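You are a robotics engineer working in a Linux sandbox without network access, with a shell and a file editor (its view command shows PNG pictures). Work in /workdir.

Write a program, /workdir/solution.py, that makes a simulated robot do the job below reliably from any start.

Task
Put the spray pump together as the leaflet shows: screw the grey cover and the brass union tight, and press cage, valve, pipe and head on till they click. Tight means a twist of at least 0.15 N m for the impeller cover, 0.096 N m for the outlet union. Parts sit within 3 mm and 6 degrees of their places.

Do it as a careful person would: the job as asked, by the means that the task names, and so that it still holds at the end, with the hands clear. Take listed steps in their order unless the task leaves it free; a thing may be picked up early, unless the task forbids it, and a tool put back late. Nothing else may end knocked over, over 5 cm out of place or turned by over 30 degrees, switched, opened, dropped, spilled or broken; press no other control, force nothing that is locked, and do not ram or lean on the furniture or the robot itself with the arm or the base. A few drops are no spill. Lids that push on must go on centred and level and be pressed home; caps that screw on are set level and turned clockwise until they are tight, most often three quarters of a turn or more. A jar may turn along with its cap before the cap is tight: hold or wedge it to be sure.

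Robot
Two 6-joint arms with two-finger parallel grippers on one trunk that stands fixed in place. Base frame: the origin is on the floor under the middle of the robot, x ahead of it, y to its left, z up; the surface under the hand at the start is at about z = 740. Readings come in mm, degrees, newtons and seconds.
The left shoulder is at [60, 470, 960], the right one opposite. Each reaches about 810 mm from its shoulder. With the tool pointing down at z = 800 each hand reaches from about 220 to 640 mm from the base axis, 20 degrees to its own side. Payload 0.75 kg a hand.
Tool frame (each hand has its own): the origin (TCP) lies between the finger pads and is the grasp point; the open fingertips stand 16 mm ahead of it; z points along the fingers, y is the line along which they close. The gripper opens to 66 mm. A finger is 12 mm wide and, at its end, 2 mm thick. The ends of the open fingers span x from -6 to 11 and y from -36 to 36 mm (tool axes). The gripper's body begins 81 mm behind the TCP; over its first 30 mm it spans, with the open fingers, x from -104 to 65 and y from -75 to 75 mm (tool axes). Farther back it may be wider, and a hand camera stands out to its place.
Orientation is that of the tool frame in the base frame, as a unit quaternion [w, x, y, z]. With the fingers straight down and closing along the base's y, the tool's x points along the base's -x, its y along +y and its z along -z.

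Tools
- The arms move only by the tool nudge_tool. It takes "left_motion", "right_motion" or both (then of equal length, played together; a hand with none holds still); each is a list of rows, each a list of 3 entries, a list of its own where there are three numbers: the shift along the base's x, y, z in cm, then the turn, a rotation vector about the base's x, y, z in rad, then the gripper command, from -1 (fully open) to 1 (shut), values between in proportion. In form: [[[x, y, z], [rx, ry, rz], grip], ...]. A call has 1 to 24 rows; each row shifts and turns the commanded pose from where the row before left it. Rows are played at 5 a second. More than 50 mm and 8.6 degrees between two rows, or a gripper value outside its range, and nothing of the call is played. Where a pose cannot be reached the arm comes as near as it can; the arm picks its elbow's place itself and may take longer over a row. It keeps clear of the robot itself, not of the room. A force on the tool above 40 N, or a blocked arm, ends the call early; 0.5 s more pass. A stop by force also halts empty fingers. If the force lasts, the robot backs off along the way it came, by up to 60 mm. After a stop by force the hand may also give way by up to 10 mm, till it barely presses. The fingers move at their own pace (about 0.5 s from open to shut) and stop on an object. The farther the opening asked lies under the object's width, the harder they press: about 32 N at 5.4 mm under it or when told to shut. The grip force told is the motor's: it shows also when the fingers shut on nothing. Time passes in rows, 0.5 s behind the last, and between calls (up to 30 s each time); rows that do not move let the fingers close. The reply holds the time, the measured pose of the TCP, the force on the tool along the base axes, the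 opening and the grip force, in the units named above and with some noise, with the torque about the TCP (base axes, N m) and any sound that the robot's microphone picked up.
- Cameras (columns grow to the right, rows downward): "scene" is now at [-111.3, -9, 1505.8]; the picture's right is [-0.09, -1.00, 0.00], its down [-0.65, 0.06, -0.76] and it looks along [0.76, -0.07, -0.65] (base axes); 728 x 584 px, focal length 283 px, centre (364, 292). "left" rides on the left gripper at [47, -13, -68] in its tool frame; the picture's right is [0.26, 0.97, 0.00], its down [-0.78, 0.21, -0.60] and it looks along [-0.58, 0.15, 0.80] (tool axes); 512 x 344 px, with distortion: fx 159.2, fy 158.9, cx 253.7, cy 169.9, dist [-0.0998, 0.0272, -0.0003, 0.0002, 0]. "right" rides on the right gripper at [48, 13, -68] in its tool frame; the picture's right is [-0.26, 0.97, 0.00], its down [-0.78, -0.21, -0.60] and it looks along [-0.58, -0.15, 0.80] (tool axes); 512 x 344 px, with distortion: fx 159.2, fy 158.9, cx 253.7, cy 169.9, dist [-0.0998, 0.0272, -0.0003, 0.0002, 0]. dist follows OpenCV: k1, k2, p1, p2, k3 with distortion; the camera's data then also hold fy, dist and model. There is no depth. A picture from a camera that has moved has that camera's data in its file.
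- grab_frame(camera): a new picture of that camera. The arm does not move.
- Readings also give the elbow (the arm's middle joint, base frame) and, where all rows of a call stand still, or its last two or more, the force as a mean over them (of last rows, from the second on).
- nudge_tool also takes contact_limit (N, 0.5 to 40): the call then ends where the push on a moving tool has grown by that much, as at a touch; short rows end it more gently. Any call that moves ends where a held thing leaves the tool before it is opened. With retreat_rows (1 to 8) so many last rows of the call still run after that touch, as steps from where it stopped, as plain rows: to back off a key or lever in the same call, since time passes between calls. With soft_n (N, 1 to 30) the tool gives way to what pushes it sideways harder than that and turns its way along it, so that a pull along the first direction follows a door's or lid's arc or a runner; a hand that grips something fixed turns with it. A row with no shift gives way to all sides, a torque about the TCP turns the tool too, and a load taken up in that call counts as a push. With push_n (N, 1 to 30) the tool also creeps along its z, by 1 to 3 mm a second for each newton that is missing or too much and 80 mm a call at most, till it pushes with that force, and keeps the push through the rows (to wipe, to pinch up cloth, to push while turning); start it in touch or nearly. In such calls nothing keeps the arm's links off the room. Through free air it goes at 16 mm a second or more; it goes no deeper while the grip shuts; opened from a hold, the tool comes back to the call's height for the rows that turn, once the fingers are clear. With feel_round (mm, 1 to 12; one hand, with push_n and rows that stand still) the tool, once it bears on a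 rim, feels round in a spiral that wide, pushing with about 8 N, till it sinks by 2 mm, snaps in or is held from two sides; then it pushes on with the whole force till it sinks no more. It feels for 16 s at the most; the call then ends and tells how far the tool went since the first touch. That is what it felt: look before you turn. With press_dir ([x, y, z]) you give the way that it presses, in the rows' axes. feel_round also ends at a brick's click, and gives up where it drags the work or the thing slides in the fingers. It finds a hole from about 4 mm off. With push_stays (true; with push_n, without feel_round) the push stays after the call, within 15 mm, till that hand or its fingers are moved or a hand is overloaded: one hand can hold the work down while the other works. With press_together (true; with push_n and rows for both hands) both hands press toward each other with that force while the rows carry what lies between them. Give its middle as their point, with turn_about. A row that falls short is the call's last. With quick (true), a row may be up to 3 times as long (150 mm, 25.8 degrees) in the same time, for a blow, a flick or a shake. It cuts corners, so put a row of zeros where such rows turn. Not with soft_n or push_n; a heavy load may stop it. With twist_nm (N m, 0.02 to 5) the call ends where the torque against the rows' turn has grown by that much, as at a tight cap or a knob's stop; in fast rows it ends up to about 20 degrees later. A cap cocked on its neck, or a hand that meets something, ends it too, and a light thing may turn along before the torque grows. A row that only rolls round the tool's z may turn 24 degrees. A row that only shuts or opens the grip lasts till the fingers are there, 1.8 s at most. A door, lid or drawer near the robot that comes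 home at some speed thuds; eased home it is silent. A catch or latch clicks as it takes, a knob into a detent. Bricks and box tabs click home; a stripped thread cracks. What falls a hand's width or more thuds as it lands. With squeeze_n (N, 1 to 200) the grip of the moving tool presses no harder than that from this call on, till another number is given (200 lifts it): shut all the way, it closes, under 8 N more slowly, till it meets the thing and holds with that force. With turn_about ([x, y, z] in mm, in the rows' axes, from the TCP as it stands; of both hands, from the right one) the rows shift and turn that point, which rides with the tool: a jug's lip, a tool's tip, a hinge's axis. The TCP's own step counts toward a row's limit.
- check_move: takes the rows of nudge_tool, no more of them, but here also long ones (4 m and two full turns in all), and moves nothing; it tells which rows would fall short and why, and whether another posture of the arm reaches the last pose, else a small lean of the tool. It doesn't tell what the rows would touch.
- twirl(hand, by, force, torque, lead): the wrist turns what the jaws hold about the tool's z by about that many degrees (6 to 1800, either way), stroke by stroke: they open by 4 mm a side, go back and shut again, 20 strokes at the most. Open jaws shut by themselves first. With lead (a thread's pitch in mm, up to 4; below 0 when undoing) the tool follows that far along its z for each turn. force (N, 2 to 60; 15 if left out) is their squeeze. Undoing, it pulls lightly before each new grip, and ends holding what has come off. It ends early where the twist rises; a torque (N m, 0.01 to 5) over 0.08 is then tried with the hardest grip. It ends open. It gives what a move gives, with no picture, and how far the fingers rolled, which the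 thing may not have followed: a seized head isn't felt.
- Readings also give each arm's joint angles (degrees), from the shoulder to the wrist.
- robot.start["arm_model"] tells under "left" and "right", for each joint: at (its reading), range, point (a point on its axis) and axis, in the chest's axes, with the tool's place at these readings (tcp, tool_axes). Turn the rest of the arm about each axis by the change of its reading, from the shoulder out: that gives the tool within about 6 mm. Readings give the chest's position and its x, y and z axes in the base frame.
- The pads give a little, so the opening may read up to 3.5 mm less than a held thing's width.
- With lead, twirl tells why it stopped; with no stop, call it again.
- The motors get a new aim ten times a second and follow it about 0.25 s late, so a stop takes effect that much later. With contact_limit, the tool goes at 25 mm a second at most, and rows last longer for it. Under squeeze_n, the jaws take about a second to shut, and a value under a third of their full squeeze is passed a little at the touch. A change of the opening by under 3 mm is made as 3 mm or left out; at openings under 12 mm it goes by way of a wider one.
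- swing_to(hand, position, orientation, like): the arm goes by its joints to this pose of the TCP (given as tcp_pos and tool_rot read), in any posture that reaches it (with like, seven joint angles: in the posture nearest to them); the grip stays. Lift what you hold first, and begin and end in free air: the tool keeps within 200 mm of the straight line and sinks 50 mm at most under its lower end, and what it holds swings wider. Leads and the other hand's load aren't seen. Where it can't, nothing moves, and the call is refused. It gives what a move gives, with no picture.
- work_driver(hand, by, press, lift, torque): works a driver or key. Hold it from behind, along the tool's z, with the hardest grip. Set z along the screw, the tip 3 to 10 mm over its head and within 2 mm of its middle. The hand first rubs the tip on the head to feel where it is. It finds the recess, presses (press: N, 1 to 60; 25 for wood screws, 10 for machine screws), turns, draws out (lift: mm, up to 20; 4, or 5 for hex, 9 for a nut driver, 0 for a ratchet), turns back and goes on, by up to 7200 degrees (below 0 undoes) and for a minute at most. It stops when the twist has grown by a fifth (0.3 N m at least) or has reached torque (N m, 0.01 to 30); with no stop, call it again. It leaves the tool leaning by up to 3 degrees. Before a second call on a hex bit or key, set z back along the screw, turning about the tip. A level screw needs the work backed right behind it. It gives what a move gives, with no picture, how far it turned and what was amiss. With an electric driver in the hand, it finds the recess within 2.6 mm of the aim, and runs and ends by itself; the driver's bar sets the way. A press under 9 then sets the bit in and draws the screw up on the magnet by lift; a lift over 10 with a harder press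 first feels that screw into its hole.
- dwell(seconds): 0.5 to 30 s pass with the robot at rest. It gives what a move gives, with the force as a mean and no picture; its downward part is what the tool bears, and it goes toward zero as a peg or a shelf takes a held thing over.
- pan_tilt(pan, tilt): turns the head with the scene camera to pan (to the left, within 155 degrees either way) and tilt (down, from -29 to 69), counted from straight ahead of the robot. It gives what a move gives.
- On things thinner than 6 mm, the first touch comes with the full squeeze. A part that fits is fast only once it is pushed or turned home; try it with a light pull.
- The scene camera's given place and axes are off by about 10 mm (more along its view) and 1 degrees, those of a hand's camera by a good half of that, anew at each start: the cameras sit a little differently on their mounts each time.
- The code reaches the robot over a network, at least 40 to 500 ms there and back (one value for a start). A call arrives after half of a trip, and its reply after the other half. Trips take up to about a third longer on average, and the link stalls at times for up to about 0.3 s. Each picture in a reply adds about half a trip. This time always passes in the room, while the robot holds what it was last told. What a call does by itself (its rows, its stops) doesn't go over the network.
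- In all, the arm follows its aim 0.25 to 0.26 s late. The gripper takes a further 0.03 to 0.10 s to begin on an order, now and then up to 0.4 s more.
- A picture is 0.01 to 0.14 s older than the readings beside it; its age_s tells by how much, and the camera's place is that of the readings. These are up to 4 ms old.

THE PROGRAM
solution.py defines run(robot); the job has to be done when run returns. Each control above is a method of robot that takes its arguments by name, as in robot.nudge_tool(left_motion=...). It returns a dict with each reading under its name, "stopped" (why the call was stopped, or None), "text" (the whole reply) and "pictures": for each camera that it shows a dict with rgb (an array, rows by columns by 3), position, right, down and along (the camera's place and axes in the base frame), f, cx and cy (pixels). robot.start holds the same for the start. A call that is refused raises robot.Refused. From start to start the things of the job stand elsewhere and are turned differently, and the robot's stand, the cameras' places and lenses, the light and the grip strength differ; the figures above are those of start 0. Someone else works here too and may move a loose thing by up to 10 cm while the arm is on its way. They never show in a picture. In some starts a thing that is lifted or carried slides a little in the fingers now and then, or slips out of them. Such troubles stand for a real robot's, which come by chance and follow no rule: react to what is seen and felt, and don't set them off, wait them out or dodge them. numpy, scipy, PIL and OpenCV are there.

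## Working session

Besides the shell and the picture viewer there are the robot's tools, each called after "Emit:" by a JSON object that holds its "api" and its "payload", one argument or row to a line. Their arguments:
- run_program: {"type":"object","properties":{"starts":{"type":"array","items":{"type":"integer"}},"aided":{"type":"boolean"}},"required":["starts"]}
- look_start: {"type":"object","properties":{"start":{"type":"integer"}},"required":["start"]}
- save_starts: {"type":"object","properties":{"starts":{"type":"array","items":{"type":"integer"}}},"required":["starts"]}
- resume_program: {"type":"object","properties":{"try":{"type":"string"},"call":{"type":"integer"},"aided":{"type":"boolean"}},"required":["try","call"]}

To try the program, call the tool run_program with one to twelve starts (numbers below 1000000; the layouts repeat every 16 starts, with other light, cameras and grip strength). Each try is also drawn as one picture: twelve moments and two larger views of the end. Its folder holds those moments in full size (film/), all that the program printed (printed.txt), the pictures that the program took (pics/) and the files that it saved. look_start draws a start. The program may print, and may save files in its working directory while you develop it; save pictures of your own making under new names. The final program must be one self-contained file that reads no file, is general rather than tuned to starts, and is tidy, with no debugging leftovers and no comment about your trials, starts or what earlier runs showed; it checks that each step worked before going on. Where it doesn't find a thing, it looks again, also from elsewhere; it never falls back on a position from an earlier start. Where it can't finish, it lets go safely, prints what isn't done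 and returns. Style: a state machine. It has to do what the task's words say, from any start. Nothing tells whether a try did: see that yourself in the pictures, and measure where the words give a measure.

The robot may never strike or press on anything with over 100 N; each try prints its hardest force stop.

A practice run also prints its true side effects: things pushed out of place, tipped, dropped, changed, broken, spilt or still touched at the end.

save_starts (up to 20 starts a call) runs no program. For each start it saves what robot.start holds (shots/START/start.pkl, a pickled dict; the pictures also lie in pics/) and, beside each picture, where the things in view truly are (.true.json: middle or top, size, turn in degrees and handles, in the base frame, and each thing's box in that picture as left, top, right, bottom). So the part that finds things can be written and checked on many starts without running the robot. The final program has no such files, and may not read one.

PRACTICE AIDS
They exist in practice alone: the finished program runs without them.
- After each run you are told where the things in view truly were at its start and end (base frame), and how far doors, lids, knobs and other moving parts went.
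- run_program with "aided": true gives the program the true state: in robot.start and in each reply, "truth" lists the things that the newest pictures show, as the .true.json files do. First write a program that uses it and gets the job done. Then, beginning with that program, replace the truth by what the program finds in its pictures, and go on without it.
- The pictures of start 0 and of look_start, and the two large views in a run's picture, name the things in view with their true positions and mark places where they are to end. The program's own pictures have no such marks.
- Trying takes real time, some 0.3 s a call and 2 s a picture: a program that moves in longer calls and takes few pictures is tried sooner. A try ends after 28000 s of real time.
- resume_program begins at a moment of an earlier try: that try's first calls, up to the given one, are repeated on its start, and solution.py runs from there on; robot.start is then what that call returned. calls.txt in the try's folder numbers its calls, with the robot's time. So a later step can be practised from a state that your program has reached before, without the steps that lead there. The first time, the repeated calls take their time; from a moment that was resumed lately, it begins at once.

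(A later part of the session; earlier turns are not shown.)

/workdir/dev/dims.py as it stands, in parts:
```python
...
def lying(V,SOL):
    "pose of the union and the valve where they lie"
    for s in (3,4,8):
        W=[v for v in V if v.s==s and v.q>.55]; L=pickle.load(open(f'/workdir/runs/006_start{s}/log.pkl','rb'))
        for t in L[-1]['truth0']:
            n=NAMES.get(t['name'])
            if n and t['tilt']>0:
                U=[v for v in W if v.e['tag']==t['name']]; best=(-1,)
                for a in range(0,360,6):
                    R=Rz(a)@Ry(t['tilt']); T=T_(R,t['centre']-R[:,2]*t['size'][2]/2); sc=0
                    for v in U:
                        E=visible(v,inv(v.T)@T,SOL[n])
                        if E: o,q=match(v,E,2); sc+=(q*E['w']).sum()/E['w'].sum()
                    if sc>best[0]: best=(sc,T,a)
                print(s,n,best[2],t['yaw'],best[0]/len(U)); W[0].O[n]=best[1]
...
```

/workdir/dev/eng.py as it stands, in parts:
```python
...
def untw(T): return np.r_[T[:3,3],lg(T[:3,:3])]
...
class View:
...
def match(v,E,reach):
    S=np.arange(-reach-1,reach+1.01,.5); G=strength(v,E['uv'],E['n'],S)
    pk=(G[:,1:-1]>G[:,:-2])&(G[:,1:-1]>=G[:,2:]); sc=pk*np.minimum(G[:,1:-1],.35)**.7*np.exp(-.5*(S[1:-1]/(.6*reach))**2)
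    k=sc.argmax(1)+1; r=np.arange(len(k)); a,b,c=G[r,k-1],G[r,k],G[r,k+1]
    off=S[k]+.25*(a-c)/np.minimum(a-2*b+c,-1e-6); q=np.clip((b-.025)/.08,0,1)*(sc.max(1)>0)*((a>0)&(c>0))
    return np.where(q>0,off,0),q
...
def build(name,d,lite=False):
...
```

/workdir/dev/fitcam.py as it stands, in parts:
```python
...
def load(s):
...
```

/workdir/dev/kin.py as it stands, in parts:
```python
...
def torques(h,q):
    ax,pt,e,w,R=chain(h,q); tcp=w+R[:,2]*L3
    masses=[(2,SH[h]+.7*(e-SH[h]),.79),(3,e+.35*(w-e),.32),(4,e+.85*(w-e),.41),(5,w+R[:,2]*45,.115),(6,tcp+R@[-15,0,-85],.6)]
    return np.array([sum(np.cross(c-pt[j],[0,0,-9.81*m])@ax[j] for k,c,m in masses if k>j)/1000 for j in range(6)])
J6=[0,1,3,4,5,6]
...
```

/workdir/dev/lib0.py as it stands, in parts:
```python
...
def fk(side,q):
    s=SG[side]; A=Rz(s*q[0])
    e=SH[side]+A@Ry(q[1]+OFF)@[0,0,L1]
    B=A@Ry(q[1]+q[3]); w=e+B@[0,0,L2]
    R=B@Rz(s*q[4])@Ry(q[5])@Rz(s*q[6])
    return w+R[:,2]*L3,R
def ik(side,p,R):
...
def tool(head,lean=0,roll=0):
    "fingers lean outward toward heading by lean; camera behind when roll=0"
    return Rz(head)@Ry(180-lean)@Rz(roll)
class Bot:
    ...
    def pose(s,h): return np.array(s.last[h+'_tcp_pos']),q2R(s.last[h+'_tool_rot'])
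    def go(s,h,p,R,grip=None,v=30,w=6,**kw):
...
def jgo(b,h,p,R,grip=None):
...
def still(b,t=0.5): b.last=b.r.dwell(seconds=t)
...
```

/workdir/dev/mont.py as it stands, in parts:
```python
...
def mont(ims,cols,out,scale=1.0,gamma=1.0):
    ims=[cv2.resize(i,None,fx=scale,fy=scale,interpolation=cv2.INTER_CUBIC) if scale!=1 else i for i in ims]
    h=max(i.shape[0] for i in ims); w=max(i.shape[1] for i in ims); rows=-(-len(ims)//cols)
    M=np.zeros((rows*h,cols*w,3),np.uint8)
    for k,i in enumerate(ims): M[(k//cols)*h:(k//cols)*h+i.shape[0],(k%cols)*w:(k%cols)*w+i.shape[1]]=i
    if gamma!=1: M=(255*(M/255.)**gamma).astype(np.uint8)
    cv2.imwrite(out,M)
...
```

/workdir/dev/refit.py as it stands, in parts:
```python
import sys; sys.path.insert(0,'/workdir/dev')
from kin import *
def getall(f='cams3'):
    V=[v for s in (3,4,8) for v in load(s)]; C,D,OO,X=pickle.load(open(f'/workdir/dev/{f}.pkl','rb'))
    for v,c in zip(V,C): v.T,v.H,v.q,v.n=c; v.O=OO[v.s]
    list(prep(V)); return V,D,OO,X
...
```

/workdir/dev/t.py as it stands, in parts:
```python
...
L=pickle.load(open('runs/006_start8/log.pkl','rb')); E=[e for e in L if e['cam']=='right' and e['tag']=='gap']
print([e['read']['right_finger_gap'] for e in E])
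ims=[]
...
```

View /workdir/pics/m.png

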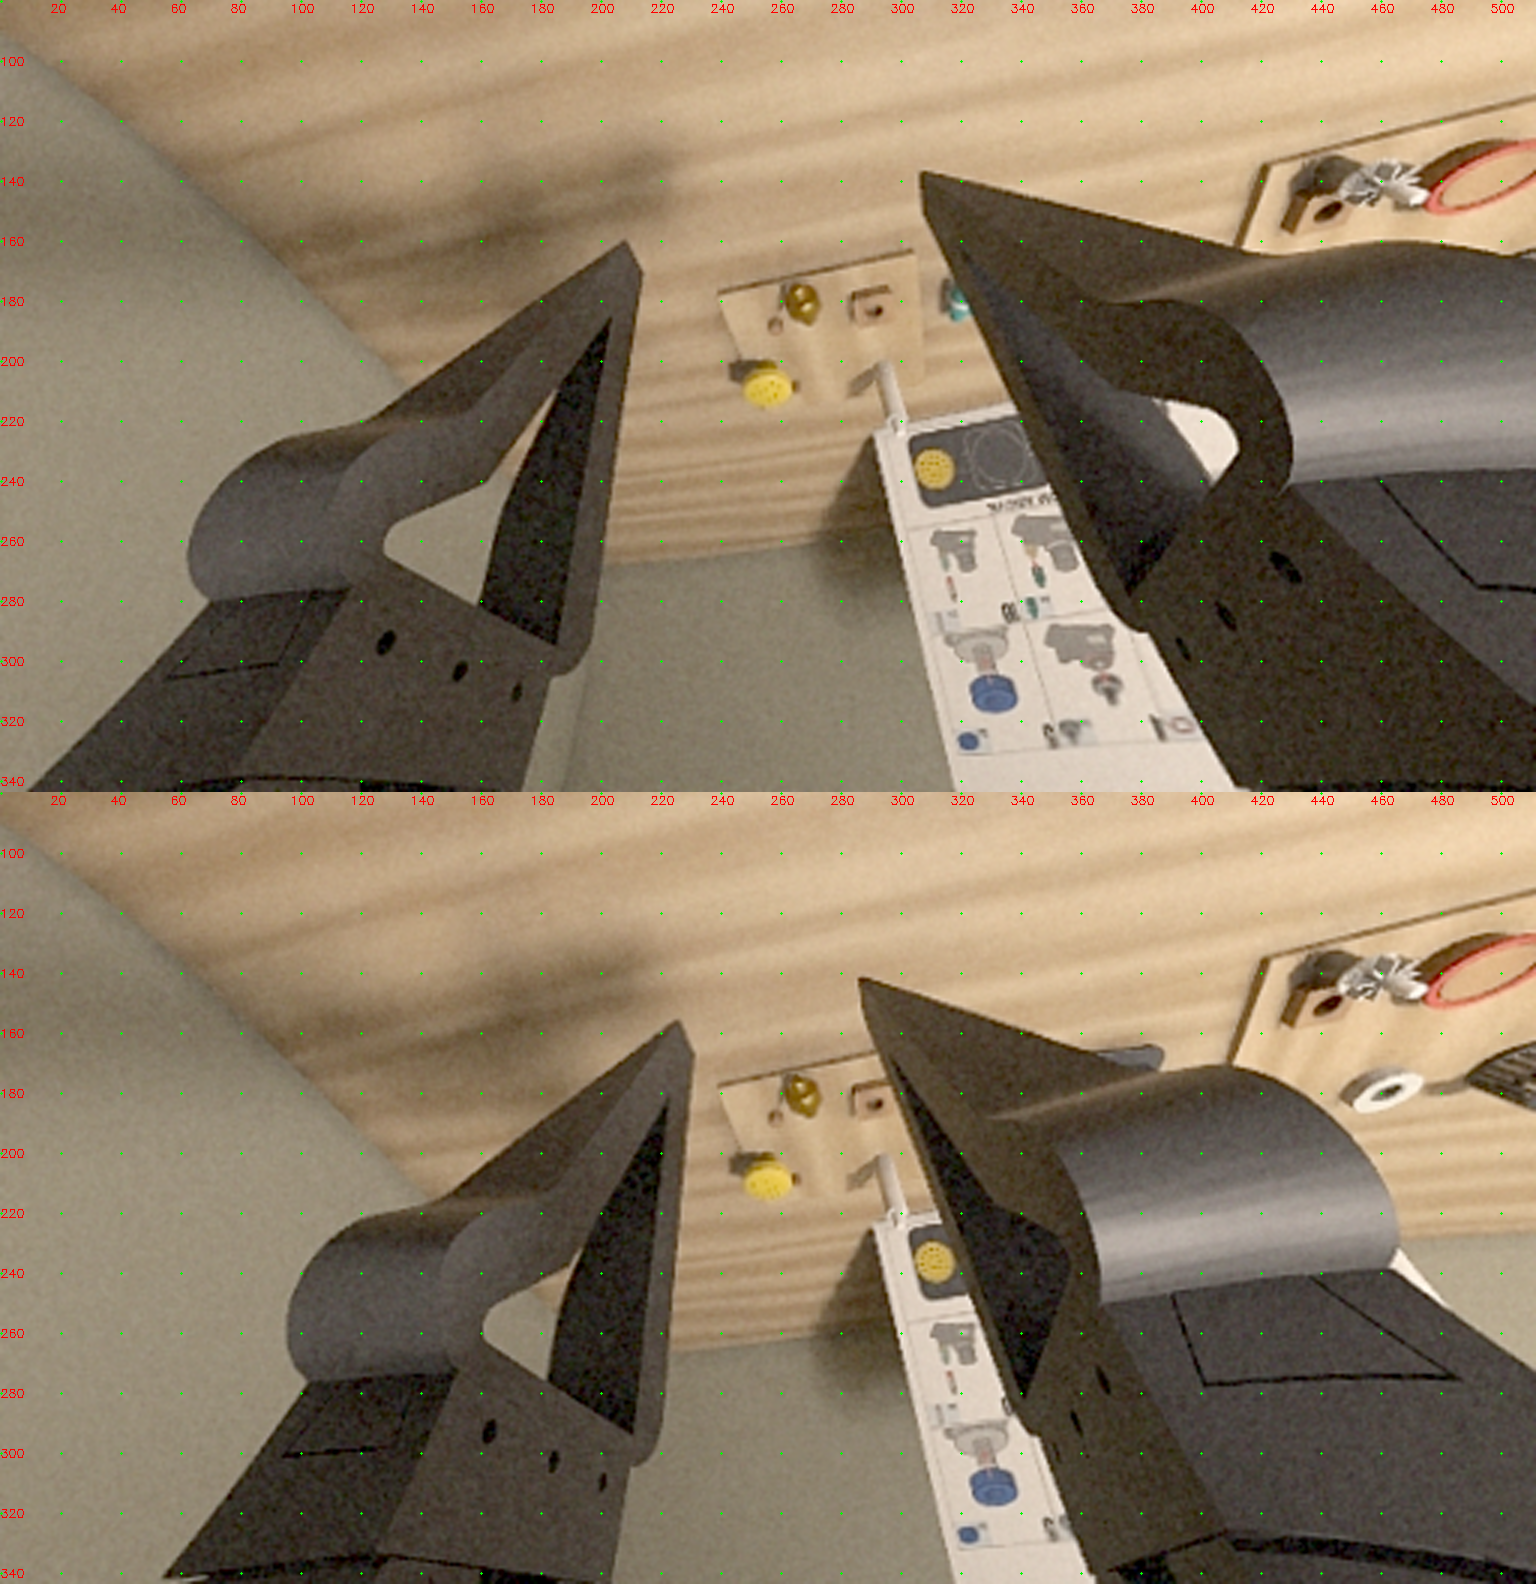

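```bash
cd /workdir; cat > dev/fing.py <<'E'
import sys; sys.path.insert(0,'/workdir/dev')
from refit import *
V,D,OO,X=getall('cams5_1'); MN={v.h:v.M for v in V}; DG=np.array([1,1,1,.01745,.01745,.01745])
G=[]
for s in (3,4,8):
    for e in pickle.load(open(f'/workdir/runs/006_start{s}/log.pkl','rb')):
        if e['tag']=='gap': v=View(e['pic']); v.c=v.c-[.5,.6]; v.h=e['cam']; v.s=s; v.gap=e['read'][v.h+'_finger_gap']; G.append(v)
M0={k:MN[k[1]]@tw(X[k][6:12]*DG) for k in X}
def fp(P,gap,sg): return np.c_[P[:,0],sg*(P[:,1]+gap/2),P[:,2]]
v=[g for g in G if g.s==8 and g.h=='right'][0]; W=inv(M0[8,'right'])
pts={'A':[(66,1,306,137),(66,-1,208,160),(40.1,1,286,141.5),(40.1,-1,225.5,155.5)],'B':[(66,1,307.5,150),(66,-1,213.5,170),(40.1,1,287,152),(40.1,-1,231,167)],
 'C':[(66,1,371,283),(66,-1,196.5,291),(40.1,1,336,283),(40.1,-1,219,291)],'D':[(66,1,412,163),(66,-1,125,218),(40.1,1,385,173),(40.1,-1,146,214)],
 'apex':[(66,1,430,232),(66,-1,111,250),(40.1,1,366,238),(40.1,-1,147,250)],'oapex':[(66,-1,63,265),(40.1,1,465,225),(40.1,-1,96,260)],
 'base':[(66,1,430,243),(66,-1,116,276),(40.1,1,366,251),(40.1,-1,151,274)],'obase':[(66,-1,70,280),(40.1,1,465,232),(40.1,-1,103,276)],
 'top':[(40.1,1,409,171),(40.1,-1,122,221),(66,-1,95,226)],'back':[(40.1,1,409,326),(40.1,-1,126,334),(66,-1,80,338)],'backx':[(40.1,1,365,340),(40.1,-1,203,341)],'knee':[(66,1,366,181),(66,-1,158,217),(40.1,1,330,189),(40.1,-1,181,215)]}
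P0={}
for n,o in pts.items():
    r=least_squares(lambda p:np.concatenate([v.px(app(W,fp(p[None],g,sg)))[0]-[a,b] for g,sg,a,b in o]),[0,0,-20.]); P0[n]=r.x; print(n,r.x.round(1),abs(r.fun).max().round(1))
def pts_of(p):
    A,B,C,Dd,A2=p.reshape(-1,3); t=np.linspace(.06,.94,24)[:,None]; u=np.linspace(.25,.75,4)[:,None]
    return np.vstack([B+t*(C-B),A2+t*(Dd-A2),A+u*(B-A)]),np.vstack([C-B+0*t,Dd-A2+0*t,B-A+0*u])
p0=np.r_[P0['A'],P0['B'],P0['C'],P0['D'],P0['A']+[0,1,0]]; p=p0.copy(); K=list(M0); xs=np.zeros((6,6))
def mount(k,x): return T_(Rz(x[0]),[0,0,0])@M0[k]@tw(np.r_[x[1:4],x[4:6]*.01745,0])
for reach in (8,6,4,3,2,2):
    ob=[]
    for g in G:
        W=inv(mount((g.s,g.h),xs[K.index((g.s,g.h))])); P,Tn=pts_of(p)
        for sg in (-1,1):
            Y=app(W,fp(P,g.gap,sg)); uv=g.px(Y); t=g.px(app(W,fp(P+Tn*.01,g.gap,sg)))-uv; n=np.c_[t[:,1],-t[:,0]]; n/=np.linalg.norm(n,axis=1)[:,None]
            off,q=match(g,dict(uv=uv,n=n),reach); ob.append((g,sg,uv+n*off[:,None],n,q))
    def f(z):
        P,_=pts_of(z[:15]); x=z[15:].reshape(6,6); Ws={k:inv(mount(k,x[i])) for i,k in enumerate(K)}
        return np.concatenate([((g.px(app(Ws[g.s,g.h],fp(P,g.gap,sg)))-e)*n).sum(1)*q for g,sg,e,n,q in ob]+[(z[:15]-p0)*.3,(x*[.5,1,1,1,4,4]).ravel()])
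    r=least_squares(f,np.r_[p,xs.ravel()],loss='soft_l1',f_scale=.4,max_nfev=15); p,xs=r.x[:15],r.x[15:].reshape(6,6)
print(p.reshape(-1,3)); print(xs); print('med',np.median(abs(r.fun)),np.percentile(abs(r.fun),90))
pickle.dump({k:mount(k,xs[i]) for i,k in enumerate(K)},open('/workdir/dev/mounts.pkl','wb'))
for i,k in enumerate(K): print(k,untw(inv(MN[k[1]])@mount(k,xs[i]))/DG)
E
OMP_NUM_THREADS=1 python3 dev/fing.py
```

```text
A [ 7.9  0.7 17.6] 0.4
B [-1.5  0.5 17.6] 1.6
C [-27.7   8.2 -52.4] 4.1
D [ 15.4  28.4 -31.6] 5.9
apex [ 22.5   8.7 -56.1] 12.3
oapex [ 22.2  28.2 -56.2] 5.9
base [ 19.3   8.  -58.9] 0.8
obase [ 18.2  29.  -57.5] 2.4
top [ 24.6  27.2 -42.3] 1.0
back [ 17.8   8.7 -70.6] 0.9
backx [-21.7   9.4 -70.2] 1.3
knee [ 15.6   8.4 -35.1] 2.1
[[  7.92   0.19  16.77]
 [ -1.6    0.09  16.41]
 [-26.79   7.11 -53.28]
 [ 17.79  23.22 -31.63]
 [  7.69   1.91  17.66]]
[[ 0.12  0.03  0.97 -1.09  0.1   0.02]
 [ 0.19 -0.03 -0.51  0.21 -0.24 -0.02]
 [-0.54  0.01 -0.25 -0.25  0.02  0.07]
 [-0.14  0.08  0.33  0.13 -0.06  0.1 ]
 [-0.68 -0.15 -1.41  2.01 -0.05 -0.02]
 [ 0.04  0.07  0.31  0.11  0.09 -0.11]]
med 0.08814201795669202 0.29094406159636593
(3, 'left') [-0.55  6.07  8.    0.18 -0.2   0.02]
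(3, 'right') [ 0.26 -1.32 17.96 -0.73  0.09  0.01]
(4, 'left') [ 0.45  1.84  5.62 -0.    0.21 -0.27]
(4, 'right') [ 1.95  1.67  0.76  0.22 -0.53  0.  ]
(8, 'left') [-7.29 -3.38  9.61  0.04  0.42 -0.07]
(8, 'right') [ -3.06  -4.87 -11.91  -0.65  -0.16   0.07]
```

```bash
cd /workdir
cat > dev/t.py <<'E'
import sys; sys.path.insert(0,'/workdir/dev')
from kin import *
for s in (3,4,8):
  L=pickle.load(open(f'runs/006_start{s}/log.pkl','rb'))
  for h in SH:
    E=[e for e in L if e['cam']==h and e['tag']!='gap']
    qc=np.array([ik(h,*e['cmd']) for e in E]); qr=np.array([ik(h,e['read'][h+'_tcp_pos'],q2R(e['read'][h+'_tool_rot'])) for e in E])
    tau=np.array([torques(h,q) for q in qr])[1:]; d=np.diff(qc,axis=0)[:,J6]; er=(qc-qr)[1:,J6]; o=[]
    for j in range(6):
        k=(abs(d[:,j])>3)&(abs(er[:,j])<3); A=np.c_[np.sign(d[k,j]),np.ones(k.sum())]; x=np.linalg.lstsq(A,er[k,j],rcond=None)[0]; o.append('%.2f%+.2f(%.2f)'%(*x,(er[k,j]-A@x).std()))
    print(s,h,*o)
E
OMP_NUM_THREADS=1 python3 dev/t.py
```

```text
3 left 0.15-0.04(0.27) 0.82-0.42(0.49) 0.54-0.68(0.90) -0.18+0.46(1.02) -0.13-0.17(1.08) 0.01-0.21(0.90)
3 right 0.07+0.17(0.26) 0.40-0.57(0.81) 0.13-0.16(1.27) 0.07-0.57(0.93) 0.06-0.63(1.31) 0.29+0.27(0.87)
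4 left 0.29+0.19(0.33) 0.61-0.38(0.69) 0.45-0.37(1.12) 0.06-0.54(1.08) 0.09-0.69(1.24) 0.17+0.56(0.98)
4 right 0.22+0.27(0.32) 0.57-0.56(0.87) 0.77-0.02(1.22) -0.08-0.43(1.16) 0.22-0.37(1.25) 0.18+0.26(0.96)
8 left 0.30+0.23(0.39) 0.71-0.32(0.78) 0.37-0.49(1.48) 0.27+0.00(1.12) 0.43+0.21(1.17) 0.37+0.07(0.97)
8 right 0.08+0.19(0.30) 0.49-0.63(0.72) 0.26-0.27(0.96) 0.07-0.53(1.04) 0.20-0.33(0.97) 0.27+0.46(0.93)
```

```bash
cd /workdir; cat > solution.py <<'E'
import sys; sys.path.insert(0,'/workdir/dev')
from lib0 import *
def run(robot):
    b=Bot(robot); h='right'; rec=[]
    def note(tag):
        r=b.last; rec.append((tag,r['time'],ik(h,*b.cmd[h]),ik(h,*b.pose(h)),b.cmd[h][0],b.pose(h)[0],r[h+'_wrist_force'],r[h+'_moment']))
    note('s')
    jgo(b,h,[360,-80,850],tool(30,0)); note('a'); 
    for k in range(4): still(b,1); note('a')
    for ax in (0,2):
        for k,sg in enumerate([1]*8+[-1]*16+[1]*8):
            b.go(h,b.cmd[h][0]+np.eye(3)[ax]*2*sg,b.cmd[h][1]); note('xyz'[ax])
    q=ik(h,*b.cmd[h])
    for k,sg in enumerate([1]*8+[-1]*16+[1]*8):
        q=q+np.array([1,1,0,1,1,1,1])*.3*sg; b.go(h,*fk(h,q)); note('j')
    for k in range(4): still(b,2); note('a')
    pickle.dump(rec,open('rec.pkl','wb'))
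E
cat > dev/plot.py <<'E'
import numpy as np, cv2
def plot(series,out,cols=3,w=520,h=260):
    ims=[]
    for title,curves in series:
        im=np.full((h,w,3),255,np.uint8); lo=min(np.min(c) for c in curves); hi=max(np.max(c) for c in curves)+1e-9
        for c,col in zip(curves,[(0,0,255),(255,0,0),(0,150,0),(0,0,0),(200,0,200),(0,160,200)]):
            P=np.c_[np.linspace(5,w-5,len(c)),h-10-(np.array(c)-lo)/(hi-lo)*(h-35)].astype(np.int32); cv2.polylines(im,[P],False,col,1,cv2.LINE_AA)
        if lo<0<hi: y=int(h-10+lo/(hi-lo)*(h-35)); cv2.line(im,(0,y),(w,y),(180,180,180))
        cv2.putText(im,'%s  [%.2f .. %.2f]'%(title,lo,hi),(5,15),0,.5,(0,0,0)); cv2.rectangle(im,(0,0),(w-1,h-1),(0,0,0)); ims.append(im)
    from mont import mont; mont(ims,cols,out)
E
```

```text
(no output)
```

Emit:
{"api": "run_program", "payload": {
  "starts": [3],
  "aided": true
}}

```text
start 3: the program ran to its end; ended at 93 s after 105 calls; force stops 0; side effects: none; picture: runs/007_start3/film.png
truly, at the start (base frame, mm): pump body middle [593.0, -45.0, 771.0], turned 16.0 degrees; impeller middle [481.0, 110.0, 774.0], turned -2.0 degrees; seal ring middle [517.0, 186.0, 763.0], turned -90.0 degrees; coarse filter ring middle [592.0, 68.0, 756.0], turned -97.0 degrees; fine filter ring middle [579.0, 202.0, 755.0], turned 101.0 degrees; impeller cover middle [517.0, 269.0, 769.0], turned -90.0 degrees; filter cage middle [596.0, 285.0, 765.0], turned -59.0 degrees; outlet union middle [547.0, -190.0, 762.0], turned 162.0 degrees; check valve middle [498.0, -337.0, 753.0], turned 158.0 degrees; riser pipe middle [597.0, -211.0, 783.0], turned -90.0 degrees; spray head middle [557.0, -314.0, 764.0], turned 59.0 degrees; folded yellow t-shirt middle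 [570.0, 776.0, 750.0], turned -91.0 degrees; riser board middle [559.0, -249.0, 750.0], turned -90.0 degrees
truly, at the end (base frame, mm): pump body middle [593.0, -45.0, 771.0], turned 16.0 degrees; impeller middle [481.0, 110.0, 774.0], turned -2.0 degrees; seal ring middle [517.0, 186.0, 763.0], turned -90.0 degrees; coarse filter ring middle [592.0, 68.0, 756.0], turned -97.0 degrees; fine filter ring middle [579.0, 202.0, 755.0], turned 101.0 degrees; impeller cover middle [517.0, 269.0, 769.0], turned -90.0 degrees; filter cage middle [596.0, 285.0, 765.0], turned -59.0 degrees; outlet union middle [547.0, -190.0, 762.0], turned 162.0 degrees; check valve middle [498.0, -337.0, 753.0], turned 158.0 degrees; riser pipe middle [597.0, -211.0, 783.0], turned -90.0 degrees; spray head middle [557.0, -314.0, 764.0], turned 59.0 degrees; riser board middle [559.0, -249.0, 750.0], turned -90.0 degrees; filter board middle [559.0, 186.0, 752.0], turned -90.0 degrees; folded yellow t-shirt middle [570.0, 776.0, 750.0], turned -91.0 degrees
```

```bash
cd /workdir; cat > dev/t.py <<'E'
import sys; sys.path.insert(0,'/workdir/dev')
from plot import *; import pickle
r=pickle.load(open('runs/007_start3/rec.pkl','rb'))[1:]
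qc=np.array([x[2] for x in r]); qr=np.array([x[3] for x in r]); pc=np.array([x[4] for x in r]); pr=np.array([x[5] for x in r]); F=np.array([x[6] for x in r]); M=np.array([x[7] for x in r])
plot([('q%d'%j,[qc[:,j]-qc[0,j],qr[:,j]-qc[0,j]]) for j in (0,1,3,4,5,6)]+[('xyz'[j],[pc[:,j]-pc[0,j],pr[:,j]-pc[0,j]]) for j in range(3)]+[('F',list(F.T)),('M',list(M.T))],'pics/m.png')
E
python3 dev/t.py
```

```text
(no output)
```

View /workdir/pics/m.png

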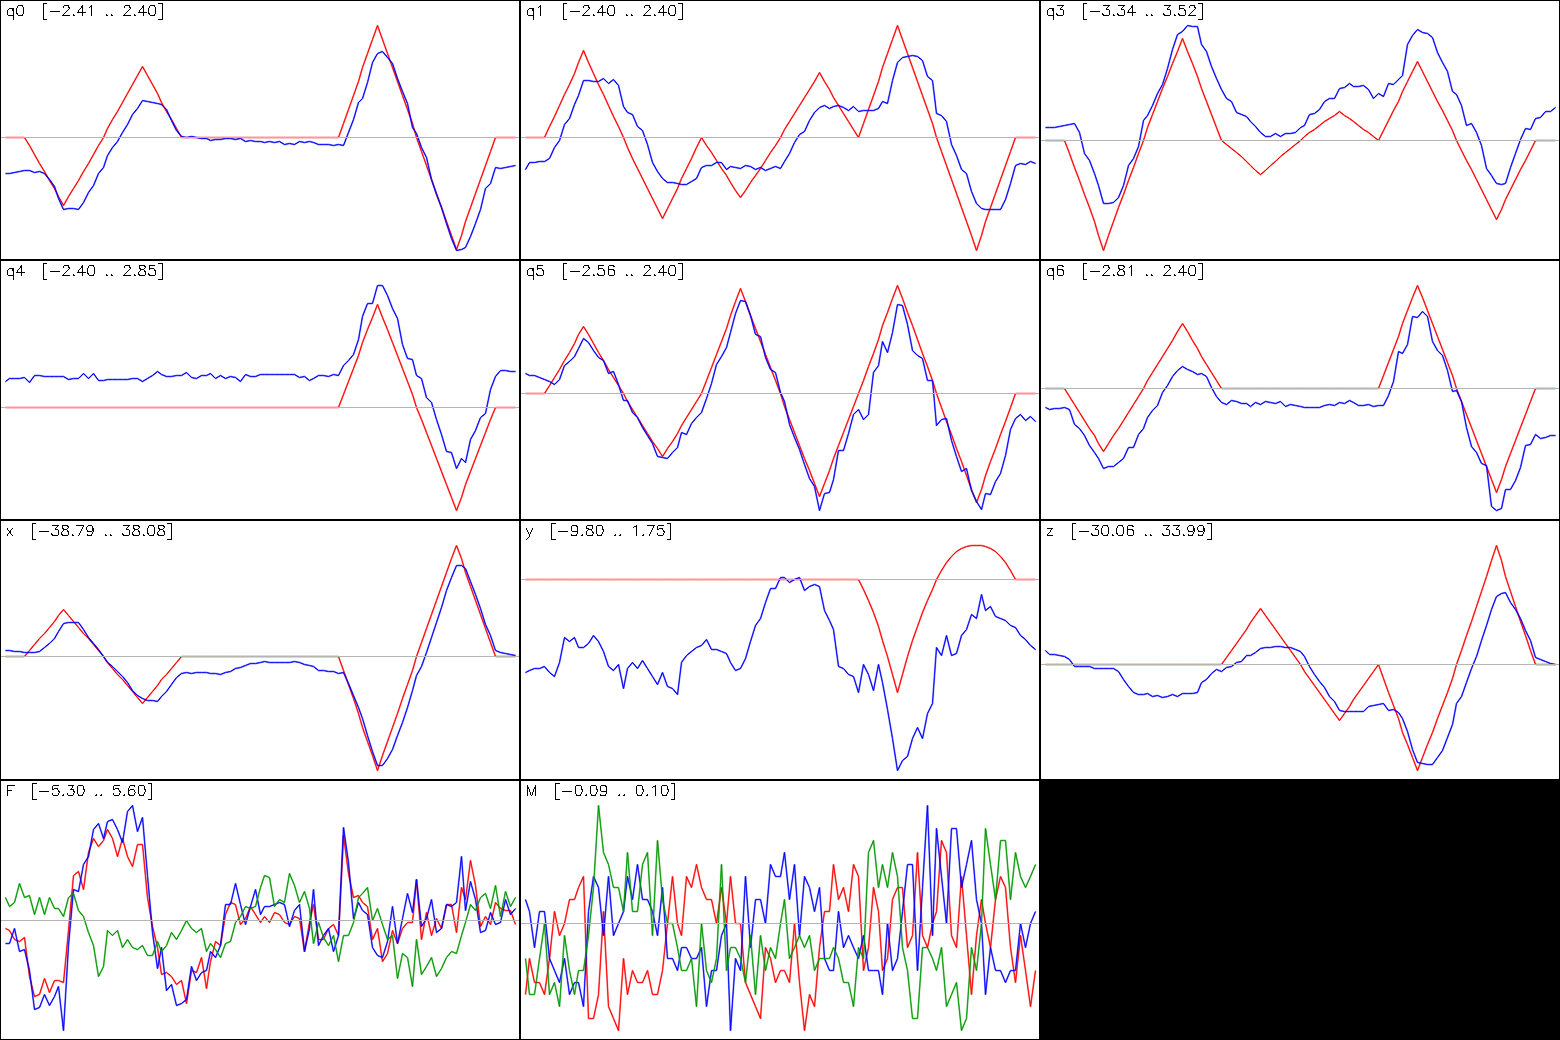

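```bash
mkdir -p /workdir/src; cd /workdir
cat > src/a_base.py <<'E'
"""Assembles the spray pump as its leaflet shows, with two arms and their hand cameras.

Lengths are in mm and angles in degrees unless said otherwise. A pose is a 4 x 4 matrix.
"""
import math

import cv2
import numpy as np
from scipy.optimize import least_squares
from scipy.spatial.transform import Rotation

TABLE = 740.0
UP = np.array([0.0, 0.0, 1.0])


# ------------------------------------------------------------------ geometry

def unit(v):
    v = np.asarray(v, float)
    return v / (np.linalg.norm(v, axis=-1, keepdims=True) + 1e-12)


def norm(v):
    return float(np.linalg.norm(v))


def rot_y(angle):
    c, s = math.cos(math.radians(angle)), math.sin(math.radians(angle))
    return np.array([[c, 0, s], [0, 1, 0], [-s, 0, c]])


def rot_z(angle):
    c, s = math.cos(math.radians(angle)), math.sin(math.radians(angle))
    return np.array([[c, -s, 0], [s, c, 0], [0, 0, 1]])


def from_rotvec(v):
    return cv2.Rodrigues(np.array(v, float))[0]


def to_rotvec(R):
    return Rotation.from_matrix(R).as_rotvec()


def pose(R=np.eye(3), p=(0, 0, 0)):
    T = np.eye(4)
    T[:3, :3], T[:3, 3] = R, p
    return T


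def inverse(T):
    return pose(T[:3, :3].T, -T[:3, :3].T @ T[:3, 3])


def apply(T, points):
    return np.asarray(points, float) @ T[:3, :3].T + T[:3, 3]


def shifted(T, by):
    return pose(T[:3, :3], T[:3, 3] + by)


def from_twist(x):
    """The pose of a shift (mm) and a rotation vector (rad)."""
    return pose(from_rotvec(x[3:]), x[:3])


def to_twist(T):
    return np.r_[T[:3, 3], to_rotvec(T[:3, :3])]


def angle_between(a, b):
    return math.degrees(math.acos(np.clip(unit(a) @ unit(b), -1, 1)))


def heading_of(v):
    return math.degrees(math.atan2(v[1], v[0]))


def wrap(angle):
    return (angle + 180) % 360 - 180


def turn_onto(a, b):
    """The least rotation that takes direction a to direction b."""
    axis = np.cross(a, b)
    if norm(axis) < 1e-9:
        axis = np.cross(a, [0.6, 0.8, 0.1])
    return from_rotvec(unit(axis) * math.radians(angle_between(a, b)))


def tool_axes(heading, lean=0.0, roll=0.0):
    """Fingers down, leaning towards the heading; without roll the hand camera is behind them."""
    return rot_z(heading) @ rot_y(180 - lean) @ rot_z(roll)

E
cat > src/b_arm.py <<'E'

# ------------------------------------------------------------------ arms

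UPPER_ARM, FOREARM, HAND, ELBOW_CRANK = 305.9, 300.0, 199.7, 11.31
JOINT_LOW = np.array([-170, -60, 20, -165, 8, -170.0])
JOINT_HIGH = np.array([170, 68, 165, 165, 122, 170.0])
FULL_GAP = 66.0
CAMERA_PLACE = np.array([47.5, 12.7, -67.8])
CAMERA_AXES = np.array([[-0.256, 0.9667, 0.0], [-0.7754, -0.205, -0.5972], [-0.5773, -0.153, 0.802]]).T


class Trouble(Exception):
    """A step did not go as it should; the state machine decides what follows."""


class Arm:
    """One arm. Its joints read a little wrong (offset) and trail their aim by friction (slack)."""

    def __init__(self, robot, side, readings):
        self.robot, self.side, self.readings = robot, side, readings
        self.sign = 1 if side == "right" else -1
        self.shoulder = np.array(robot.start["arm_model"][side]["point"][1]) + robot.start["chest position"]
        mirror = np.diag([1, self.sign, 1])
        axes = Rotation.from_matrix(mirror @ CAMERA_AXES @ np.diag([self.sign, 1, 1])).as_matrix()
        self.told_mount = pose(axes, mirror @ CAMERA_PLACE)
        self.mount = self.told_mount.copy()
        self.offset = np.zeros(6)
        self.slack = np.array([0.35, 0.8, 0.6, 0.2, 0.2, 0.2])
        self.stiffness = np.array([1.4, 1.4, 1.4, 0.2, 0.2, 0.2])
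        self.lead = np.zeros(6)
        self.opening = FULL_GAP

    # kinematics

    def chain(self, q):
        """The elbow's place, the forearm's frame at the wrist and the tool's pose."""
        base = rot_z(q[0])
        elbow = self.shoulder + (base @ rot_y(q[1] + ELBOW_CRANK))[:, 2] * UPPER_ARM
        fore = base @ rot_y(q[1] + q[2])
        wrist = elbow + fore[:, 2] * FOREARM
        R = fore @ rot_z(q[3]) @ rot_y(q[4]) @ rot_z(q[5])
        return elbow, pose(fore, wrist), pose(R, wrist + R[:, 2] * HAND)

    def forward(self, q):
        return self.chain(q)[2]

    def solve(self, T):
        """The joint angles for a tool pose, or None beyond the arm's length."""
        w = T[:3, 3] - T[:3, 2] * HAND - self.shoulder
        d = norm(w)
        if not 60 < d < UPPER_ARM + FOREARM - 0.01:
            return None
        bend = math.degrees(math.acos((d * d - UPPER_ARM ** 2 - FOREARM ** 2) / (2 * UPPER_ARM * FOREARM)))
        rise = math.degrees(math.acos(w[2] / d) - math.acos((d * d + UPPER_ARM ** 2 - FOREARM ** 2) / (2 * d * UPPER_ARM)))
        M = (rot_z(heading_of(w)) @ rot_y(rise + bend)).T @ T[:3, :3]
        return np.array([heading_of(w), rise - ELBOW_CRANK, bend + ELBOW_CRANK, heading_of(M[:, 2]),
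                         angle_between(M[:, 2], UP), heading_of([-M[2, 0], M[2, 1]])])

    def joints_for(self, T, margin=0.0):
        """The joint angles for a tool pose if they lie within the joints' ranges, else None."""
        q = self.solve(T)
        if q is not None and (JOINT_LOW + margin <= q - self.offset).all() and (q - self.offset <= JOINT_HIGH - margin).all():
            return q
        return None

    def jacobian(self, q):
        """Tool shift (m) and turn (rad) for each radian of each joint, in the base frame."""
        T = self.forward(q)
        columns = []
        for step in np.eye(6) * 0.01:
            U = self.forward(q + step)
            columns.append(np.r_[(U[:3, 3] - T[:3, 3]) / 1000, to_rotvec(U[:3, :3] @ T[:3, :3].T)])
        return np.array(columns).T / math.radians(0.01)

    def bearing(self, p):
        return heading_of(np.asarray(p)[:2] - self.shoulder[:2])

    # readings

    def read(self, name):
        return self.readings[f"{self.side}_{name}"]

    @property
    def q(self):
        w, x, y, z = self.read("tool_rot")
        q = self.solve(pose(Rotation.from_quat([x, y, z, w]).as_matrix(), self.read("tcp_pos")))
        coarse = np.delete(self.read("joint angles"), 2) * [self.sign, 1, 1, self.sign, 1, self.sign]
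        return (coarse if q is None or np.abs(q - coarse).max() > 3 else q) + self.offset

    @property
    def pose(self):
        return self.forward(self.q)

    @property
    def gap(self):
        return self.read("finger_gap")

    # motion

    def play(self, aims, **options):
        """Sends joint aims as rows and returns why they were stopped, if they were."""
        aim = self.q + self.lead
        for first in range(0, len(aims), 24):
            chunk = aims[first:first + 24]
            before = self.q
            poses = [self.forward(q - self.offset) for q in [aim, *chunk]]
            grip = 1 - 2 * self.opening / FULL_GAP
            rows = [[((b[:3, 3] - a[:3, 3]) / 10).tolist(), to_rotvec(b[:3, :3] @ a[:3, :3].T).tolist(), grip]
                    for a, b in zip(poses, poses[1:])]
            reply = self.robot.nudge_tool(**{f"{self.side}_motion": rows}, **options)
            self.readings.update(reply)
            aim = chunk[-1]
            self.lead = aim - self.q
            if reply["stopped"]:
                self.lead = np.clip(self.lead, -self.slack, self.slack)
                return reply["stopped"]
        return None

    def follow(self, path, free=True, **options):
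        """Goes through joint angles, each aimed ahead by the slack that friction leaves."""
        start, lead, aims = self.q, self.lead, []
        way = np.zeros(6)
        for a, b in zip([start, *path], path):
            moving = (np.abs(b - a) > 0.03 / len(path)) & (np.abs(np.array(path) - start).max(0) > 0.04)
            way = np.where(moving, np.sign(b - a), way)
            lead = np.where(moving, way * self.slack, lead)
            aims.append(b + lead)
        stopped = self.play(aims, **options)
        if free and not stopped:
            slid = way * (self.q - start) > 0.15
            self.lead = np.where(slid, way * self.slack, np.clip(self.lead, -1.3 * self.slack, 1.3 * self.slack))
        return stopped

    def line_path(self, T, step=20.0, turn=5.0, start=None):
        start = self.pose if start is None else start
        shift, spin = T[:3, 3] - start[:3, 3], to_rotvec(T[:3, :3] @ start[:3, :3].T)
        n = max(1, math.ceil(norm(shift) / step), math.ceil(math.degrees(norm(spin)) / turn))
        path = [self.joints_for(pose(from_rotvec(spin * t) @ start[:3, :3], start[:3, 3] + shift * t), margin=-4)
                for t in np.arange(1, n + 1) / n]
        if any(q is None for q in path):
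            raise Trouble("a pose is out of reach")
        return path

    def joint_path(self, q, start=None, step=30.0, turn=6.0):
        start = self.q if start is None else start
        probes = [self.forward(start + (q - start) * t) for t in np.linspace(0, 1, 9)]
        moves = np.array([to_twist(inverse(a) @ b) for a, b in zip(probes, probes[1:])])
        rows = max(np.linalg.norm(moves[:, :3], axis=1).max() / step, np.degrees(np.linalg.norm(moves[:, 3:], axis=1).max()) / turn)
        n = max(1, math.ceil(8 * rows))
        return [start + (q - start) * t for t in np.arange(1, n + 1) / n]

    def line(self, T, step=20.0, turn=5.0, **options):
        return self.follow(self.line_path(T, step, turn), **options)

    def settle(self, T, within=0.6, tries=4):
        """Corrects the tool's pose in free air until the readings agree with it."""
        for _ in range(tries):
            error = to_twist(inverse(T) @ self.pose)
            if norm(error[:3]) < within and math.degrees(norm(error[3:])) < 0.8:
                break
            self.line(T)

    def open_to(self, opening, rows=2, **options):
        self.opening = min(max(opening, 0.0), FULL_GAP)
        return self.play([self.q + self.lead] * rows, **options)

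E
cat > dev/build.py <<'E'
import glob,sys
s=''.join(open(f).read() for f in sorted(glob.glob('/workdir/src/*.py')))
open('/workdir/dev/sol.py','w').write(s.rstrip()+'\n')
if len(sys.argv)>1: open('/workdir/solution.py','w').write(s.rstrip()+'\n')
E
python3 dev/build.py
cat > solution.py <<'E'
import sys,pickle; sys.path.insert(0,'/workdir/dev')
from sol import *
np.set_printoptions(precision=2,suppress=True,linewidth=200)
def run(robot):
    rd=dict(robot.start); a=Arm(robot,'right',rd); rng=np.random.default_rng(0)
    T=pose(tool_axes(40),[360,-60,850]); a.follow(a.joint_path(a.solve(T))); print(a.pose[:3,3]-T[:3,3]); a.settle(T); print(a.pose[:3,3]-T[:3,3])
    for k in range(8):
        U=shifted(T,rng.normal(size=3)*[3,3,3]); o=[]
        for i in range(3): a.line(U); o.append(a.pose[:3,3]-U[:3,3])
        print(*o)
    a.settle(T); a.open_to(0); rec=[]
    for k in range(1,60):
        z=850-10*k if k<9 else 770-3*(k-8)
        U=shifted(T,[0,0,z-850])
        if k<9: s=a.line(U,step=4); qa=a.q+a.lead; q0=a.q
        else: s=a.play([qa+a.solve(U)-q0]*2)
        W=np.r_[rd['right_wrist_force'],rd['right_moment']]; tau=a.jacobian(a.q).T@W
        rec.append((a.lead,tau))
        if k<9 or k%3==0: print(z,(a.pose[:3,3]-U[:3,3]),W,a.lead,tau,s)
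        if s or W[2]>30: break
    pickle.dump(rec,open('rec.pkl','wb'))
    A=np.array([r[0] for r in rec]); B=np.array([r[1] for r in rec]); print([np.polyfit(A[:,j],B[:,j],1).round(3) for j in range(6)])
    a.play([qa]*5)
E
```

```text
(no output)
```

Emit:
{"api": "run_program", "payload": {
  "starts": [3],
  "aided": true
}}

```text
start 3: the program ran to its end; ended at 52 s after 55 calls; force stops 0; side effects: none; picture: runs/008_start3/film.png
truly, at the start (base frame, mm): pump body middle [593.0, -45.0, 771.0], turned 16.0 degrees; impeller middle [481.0, 110.0, 774.0], turned -2.0 degrees; seal ring middle [517.0, 186.0, 763.0], turned -90.0 degrees; coarse filter ring middle [592.0, 68.0, 756.0], turned -97.0 degrees; fine filter ring middle [579.0, 202.0, 755.0], turned 101.0 degrees; impeller cover middle [517.0, 269.0, 769.0], turned -90.0 degrees; filter cage middle [596.0, 285.0, 765.0], turned -59.0 degrees; outlet union middle [547.0, -190.0, 762.0], turned 162.0 degrees; check valve middle [498.0, -337.0, 753.0], turned 158.0 degrees; riser pipe middle [597.0, -211.0, 783.0], turned -90.0 degrees; spray head middle [557.0, -314.0, 764.0], turned 59.0 degrees; folded yellow t-shirt middle [570.0, 776.0, 750.0], turned -91.0 degrees; riser board middle [559.0, -249.0, 750.0], turned -90.0 degrees
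truly, at the end (base frame, mm): pump body middle [593.0, -45.0, 771.0], turned 16.0 degrees; impeller middle [481.0, 110.0, 774.0], turned -2.0 degrees; seal ring middle [517.0, 186.0, 763.0], turned -90.0 degrees; coarse filter ring middle [592.0, 68.0, 756.0], turned -97.0 degrees; fine filter ring middle [579.0, 202.0, 755.0], turned 101.0 degrees; impeller cover middle [517.0, 269.0, 769.0], turned -90.0 degrees; filter cage middle [596.0, 285.0, 765.0], turned -59.0 degrees; outlet union middle [547.0, -190.0, 762.0], turned 162.0 degrees; riser pipe middle [597.0, -211.0, 783.0], turned -90.0 degrees; spray head middle [557.0, -314.0, 764.0], turned 59.0 degrees; riser board middle [559.0, -249.0, 750.0], turned -90.0 degrees; filter board middle [559.0, 186.0, 752.0], turned -90.0 degrees; folded yellow t-shirt middle [570.0, 776.0, 750.0], turned -91.0 degrees
[-2.4 -3.5 -5.2]
[-0.9  1.7  2.6]
[-0.08 -1.9  -0.22] [0.92 0.8  0.98] [-0.08  1.2   1.28]
[-0.31 -2.29 -1.78] [1.59 4.31 4.62] [-1.11 -1.69 -2.08]
[ 1.09 -0.34  0.11] [0.99 0.06 0.01] [-2.21 -0.74 -0.59]
[1.1  2.27 1.28] [ 0.6  -0.63  0.28] [-0.1  -0.83  0.78]
[ 0.68 -0.24 -1.56] [-1.22 -0.64 -1.16] [2.78 1.26 1.54]
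[ 0.2   0.93 -1.75] [-2.5  -1.27 -0.55] [0.4  0.73 0.45]
[ 0.07 -0.63 -0.11] [-0.63  0.87 -0.71] [-0.13 -0.93 -0.11]
[-1.1  -3.3  -2.05] [-0.6   3.3   0.85] [ 0.6  -2.4  -0.85]
840 [-2.6 -1.4  0.3] [ 0.2   1.6   1.5  -0.05  0.01 -0.06] [ 0.29  0.8   0.6   0.2  -0.2  -0.26] [ 0.33 -0.88 -0.82  0.15 -0.23  0.06] None
830 [3.  0.8 0.9] [-2.6  -4.1   0.8  -0.01  0.06 -0.06] [-0.35  0.8  -0.6  -0.2  -0.2  -0.2 ] [-0.23  0.26  1.39  0.    1.01  0.06] None
820 [-2.1 -1.6 -0.8] [ 1.4   2.5   1.1  -0.06  0.01  0.09] [ 0.35  0.8   0.6  -0.02 -0.2   0.2 ] [ 0.26 -0.9  -1.19 -0.   -0.51 -0.09] None
810 [2.  0.7 0.5] [-2.7  -5.3   1.   -0.03  0.02  0.02] [-0.35  0.8  -0.6   0.26 -0.2   0.02] [-0.47  0.4   1.74 -0.18  1.21 -0.02] None
800 [-2.5  0.1 -0.1] [ 0.4   1.6   1.2  -0.09  0.03 -0.02] [ 0.35  0.8   0.6   0.2  -0.2  -0.26] [ 0.29 -0.76 -0.75  0.09 -0.22  0.02] None
790 [2.6 0.2 1.9] [-2.3  -3.    0.9  -0.04  0.06 -0.08] [-0.35  0.8  -0.78 -0.2  -0.2  -0.2 ] [-0.04  0.24  1.15  0.07  0.82  0.08] None
780 [-1.3  1.3  0.3] [-0.7  -1.1   1.5  -0.08  0.02 -0.02] [ 0.35  0.8  -0.73  0.2  -0.2  -0.2 ] [-0.06 -0.45  0.15 -0.03  0.34  0.02] None
770 [ 0.9 -2.5 -1.4] [-2.2  -1.8   1.2  -0.03  0.03 -0.02] [-0.35  0.8  -0.71 -0.2  -0.2   0.17] [ 0.33 -0.04  0.73  0.14  0.59  0.02] None
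767 [ 1.8 -1.5 -0.3] [-1.4  -2.9   0.9  -0.07  0.03  0.  ] [-0.2   0.68 -0.53  0.14 -0.45 -0.09] [-0.3   0.23  0.99 -0.11  0.71 -0.  ] None
758 [ 2.1 -0.7  1.3] [-2.6  -2.6   0.9   0.    0.02 -0.02] [-0.17  0.85 -0.52 -0.01 -0.41  0.12] [0.26 0.28 1.11 0.12 0.74 0.02] None
749 [ 2.5 -0.8  6.5] [-5.4  -6.7   9.6  -0.11  0.12  0.02] [-0.13  1.43 -0.5  -0.01 -1.01  0.06] [ 0.2  -2.97  0.92  0.07  1.88 -0.02] None
740 [ 2.7 -0.7 15.4] [ -9.5  -12.6   23.5   -0.33   0.32   0.02] [-0.12  2.44 -0.52 -0.01 -2.    0.18] [ 0.09 -8.28  0.37  0.06  3.6  -0.02] None
[array([0.47, 0.06]), array([-4.87,  3.69]), array([-1.33, -0.09]), array([-0.24,  0.03]), array([-1.68,  0.02]), array([-0.15,  0.01])]
```

```bash
cd /workdir; cat $(ls -d runs/*_start* | tail -1)/printed.txt | head -30 | cut -c1-220
```

```text
[-2.4 -3.5 -5.2]
[-0.9  1.7  2.6]
[-0.08 -1.9  -0.22] [0.92 0.8  0.98] [-0.08  1.2   1.28]
[-0.31 -2.29 -1.78] [1.59 4.31 4.62] [-1.11 -1.69 -2.08]
[ 1.09 -0.34  0.11] [0.99 0.06 0.01] [-2.21 -0.74 -0.59]
[1.1  2.27 1.28] [ 0.6  -0.63  0.28] [-0.1  -0.83  0.78]
[ 0.68 -0.24 -1.56] [-1.22 -0.64 -1.16] [2.78 1.26 1.54]
[ 0.2   0.93 -1.75] [-2.5  -1.27 -0.55] [0.4  0.73 0.45]
[ 0.07 -0.63 -0.11] [-0.63  0.87 -0.71] [-0.13 -0.93 -0.11]
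[-1.1  -3.3  -2.05] [-0.6   3.3   0.85] [ 0.6  -2.4  -0.85]
840 [-2.6 -1.4  0.3] [ 0.2   1.6   1.5  -0.05  0.01 -0.06] [ 0.29  0.8   0.6   0.2  -0.2  -0.26] [ 0.33 -0.88 -0.82  0.15 -0.23  0.06] None
830 [3.  0.8 0.9] [-2.6  -4.1   0.8  -0.01  0.06 -0.06] [-0.35  0.8  -0.6  -0.2  -0.2  -0.2 ] [-0.23  0.26  1.39  0.    1.01  0.06] None
820 [-2.1 -1.6 -0.8] [ 1.4   2.5   1.1  -0.06  0.01  0.09] [ 0.35  0.8   0.6  -0.02 -0.2   0.2 ] [ 0.26 -0.9  -1.19 -0.   -0.51 -0.09] None
810 [2.  0.7 0.5] [-2.7  -5.3   1.   -0.03  0.02  0.02] [-0.35  0.8  -0.6   0.26 -0.2   0.02] [-0.47  0.4   1.74 -0.18  1.21 -0.02] None
800 [-2.5  0.1 -0.1] [ 0.4   1.6   1.2  -0.09  0.03 -0.02] [ 0.35  0.8   0.6   0.2  -0.2  -0.26] [ 0.29 -0.76 -0.75  0.09 -0.22  0.02] None
790 [2.6 0.2 1.9] [-2.3  -3.    0.9  -0.04  0.06 -0.08] [-0.35  0.8  -0.78 -0.2  -0.2  -0.2 ] [-0.04  0.24  1.15  0.07  0.82  0.08] None
780 [-1.3  1.3  0.3] [-0.7  -1.1   1.5  -0.08  0.02 -0.02] [ 0.35  0.8  -0.73  0.2  -0.2  -0.2 ] [-0.06 -0.45  0.15 -0.03  0.34  0.02] None
770 [ 0.9 -2.5 -1.4] [-2.2  -1.8   1.2  -0.03  0.03 -0.02] [-0.35  0.8  -0.71 -0.2  -0.2   0.17] [ 0.33 -0.04  0.73  0.14  0.59  0.02] None
767 [ 1.8 -1.5 -0.3] [-1.4  -2.9   0.9  -0.07  0.03  0.  ] [-0.2   0.68 -0.53  0.14 -0.45 -0.09] [-0.3   0.23  0.99 -0.11  0.71 -0.  ] None
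758 [ 2.1 -0.7  1.3] [-2.6  -2.6   0.9   0.    0.02 -0.02] [-0.17  0.85 -0.52 -0.01 -0.41  0.12] [0.26 0.28 1.11 0.12 0.74 0.02] None
749 [ 2.5 -0.8  6.5] [-5.4  -6.7   9.6  -0.11  0.12  0.02] [-0.13  1.43 -0.5  -0.01 -1.01  0.06] [ 0.2  -2.97  0.92  0.07  1.88 -0.02] None
740 [ 2.7 -0.7 15.4] [ -9.5  -12.6   23.5   -0.33   0.32   0.02] [-0.12  2.44 -0.52 -0.01 -2.    0.18] [ 0.09 -8.28  0.37  0.06  3.6  -0.02] None
[array([0.47, 0.06]), array([-4.87,  3.69]), array([-1.33, -0.09]), array([-0.24,  0.03]), array([-1.68,  0.02]), array([-0.15,  0.01])]
```

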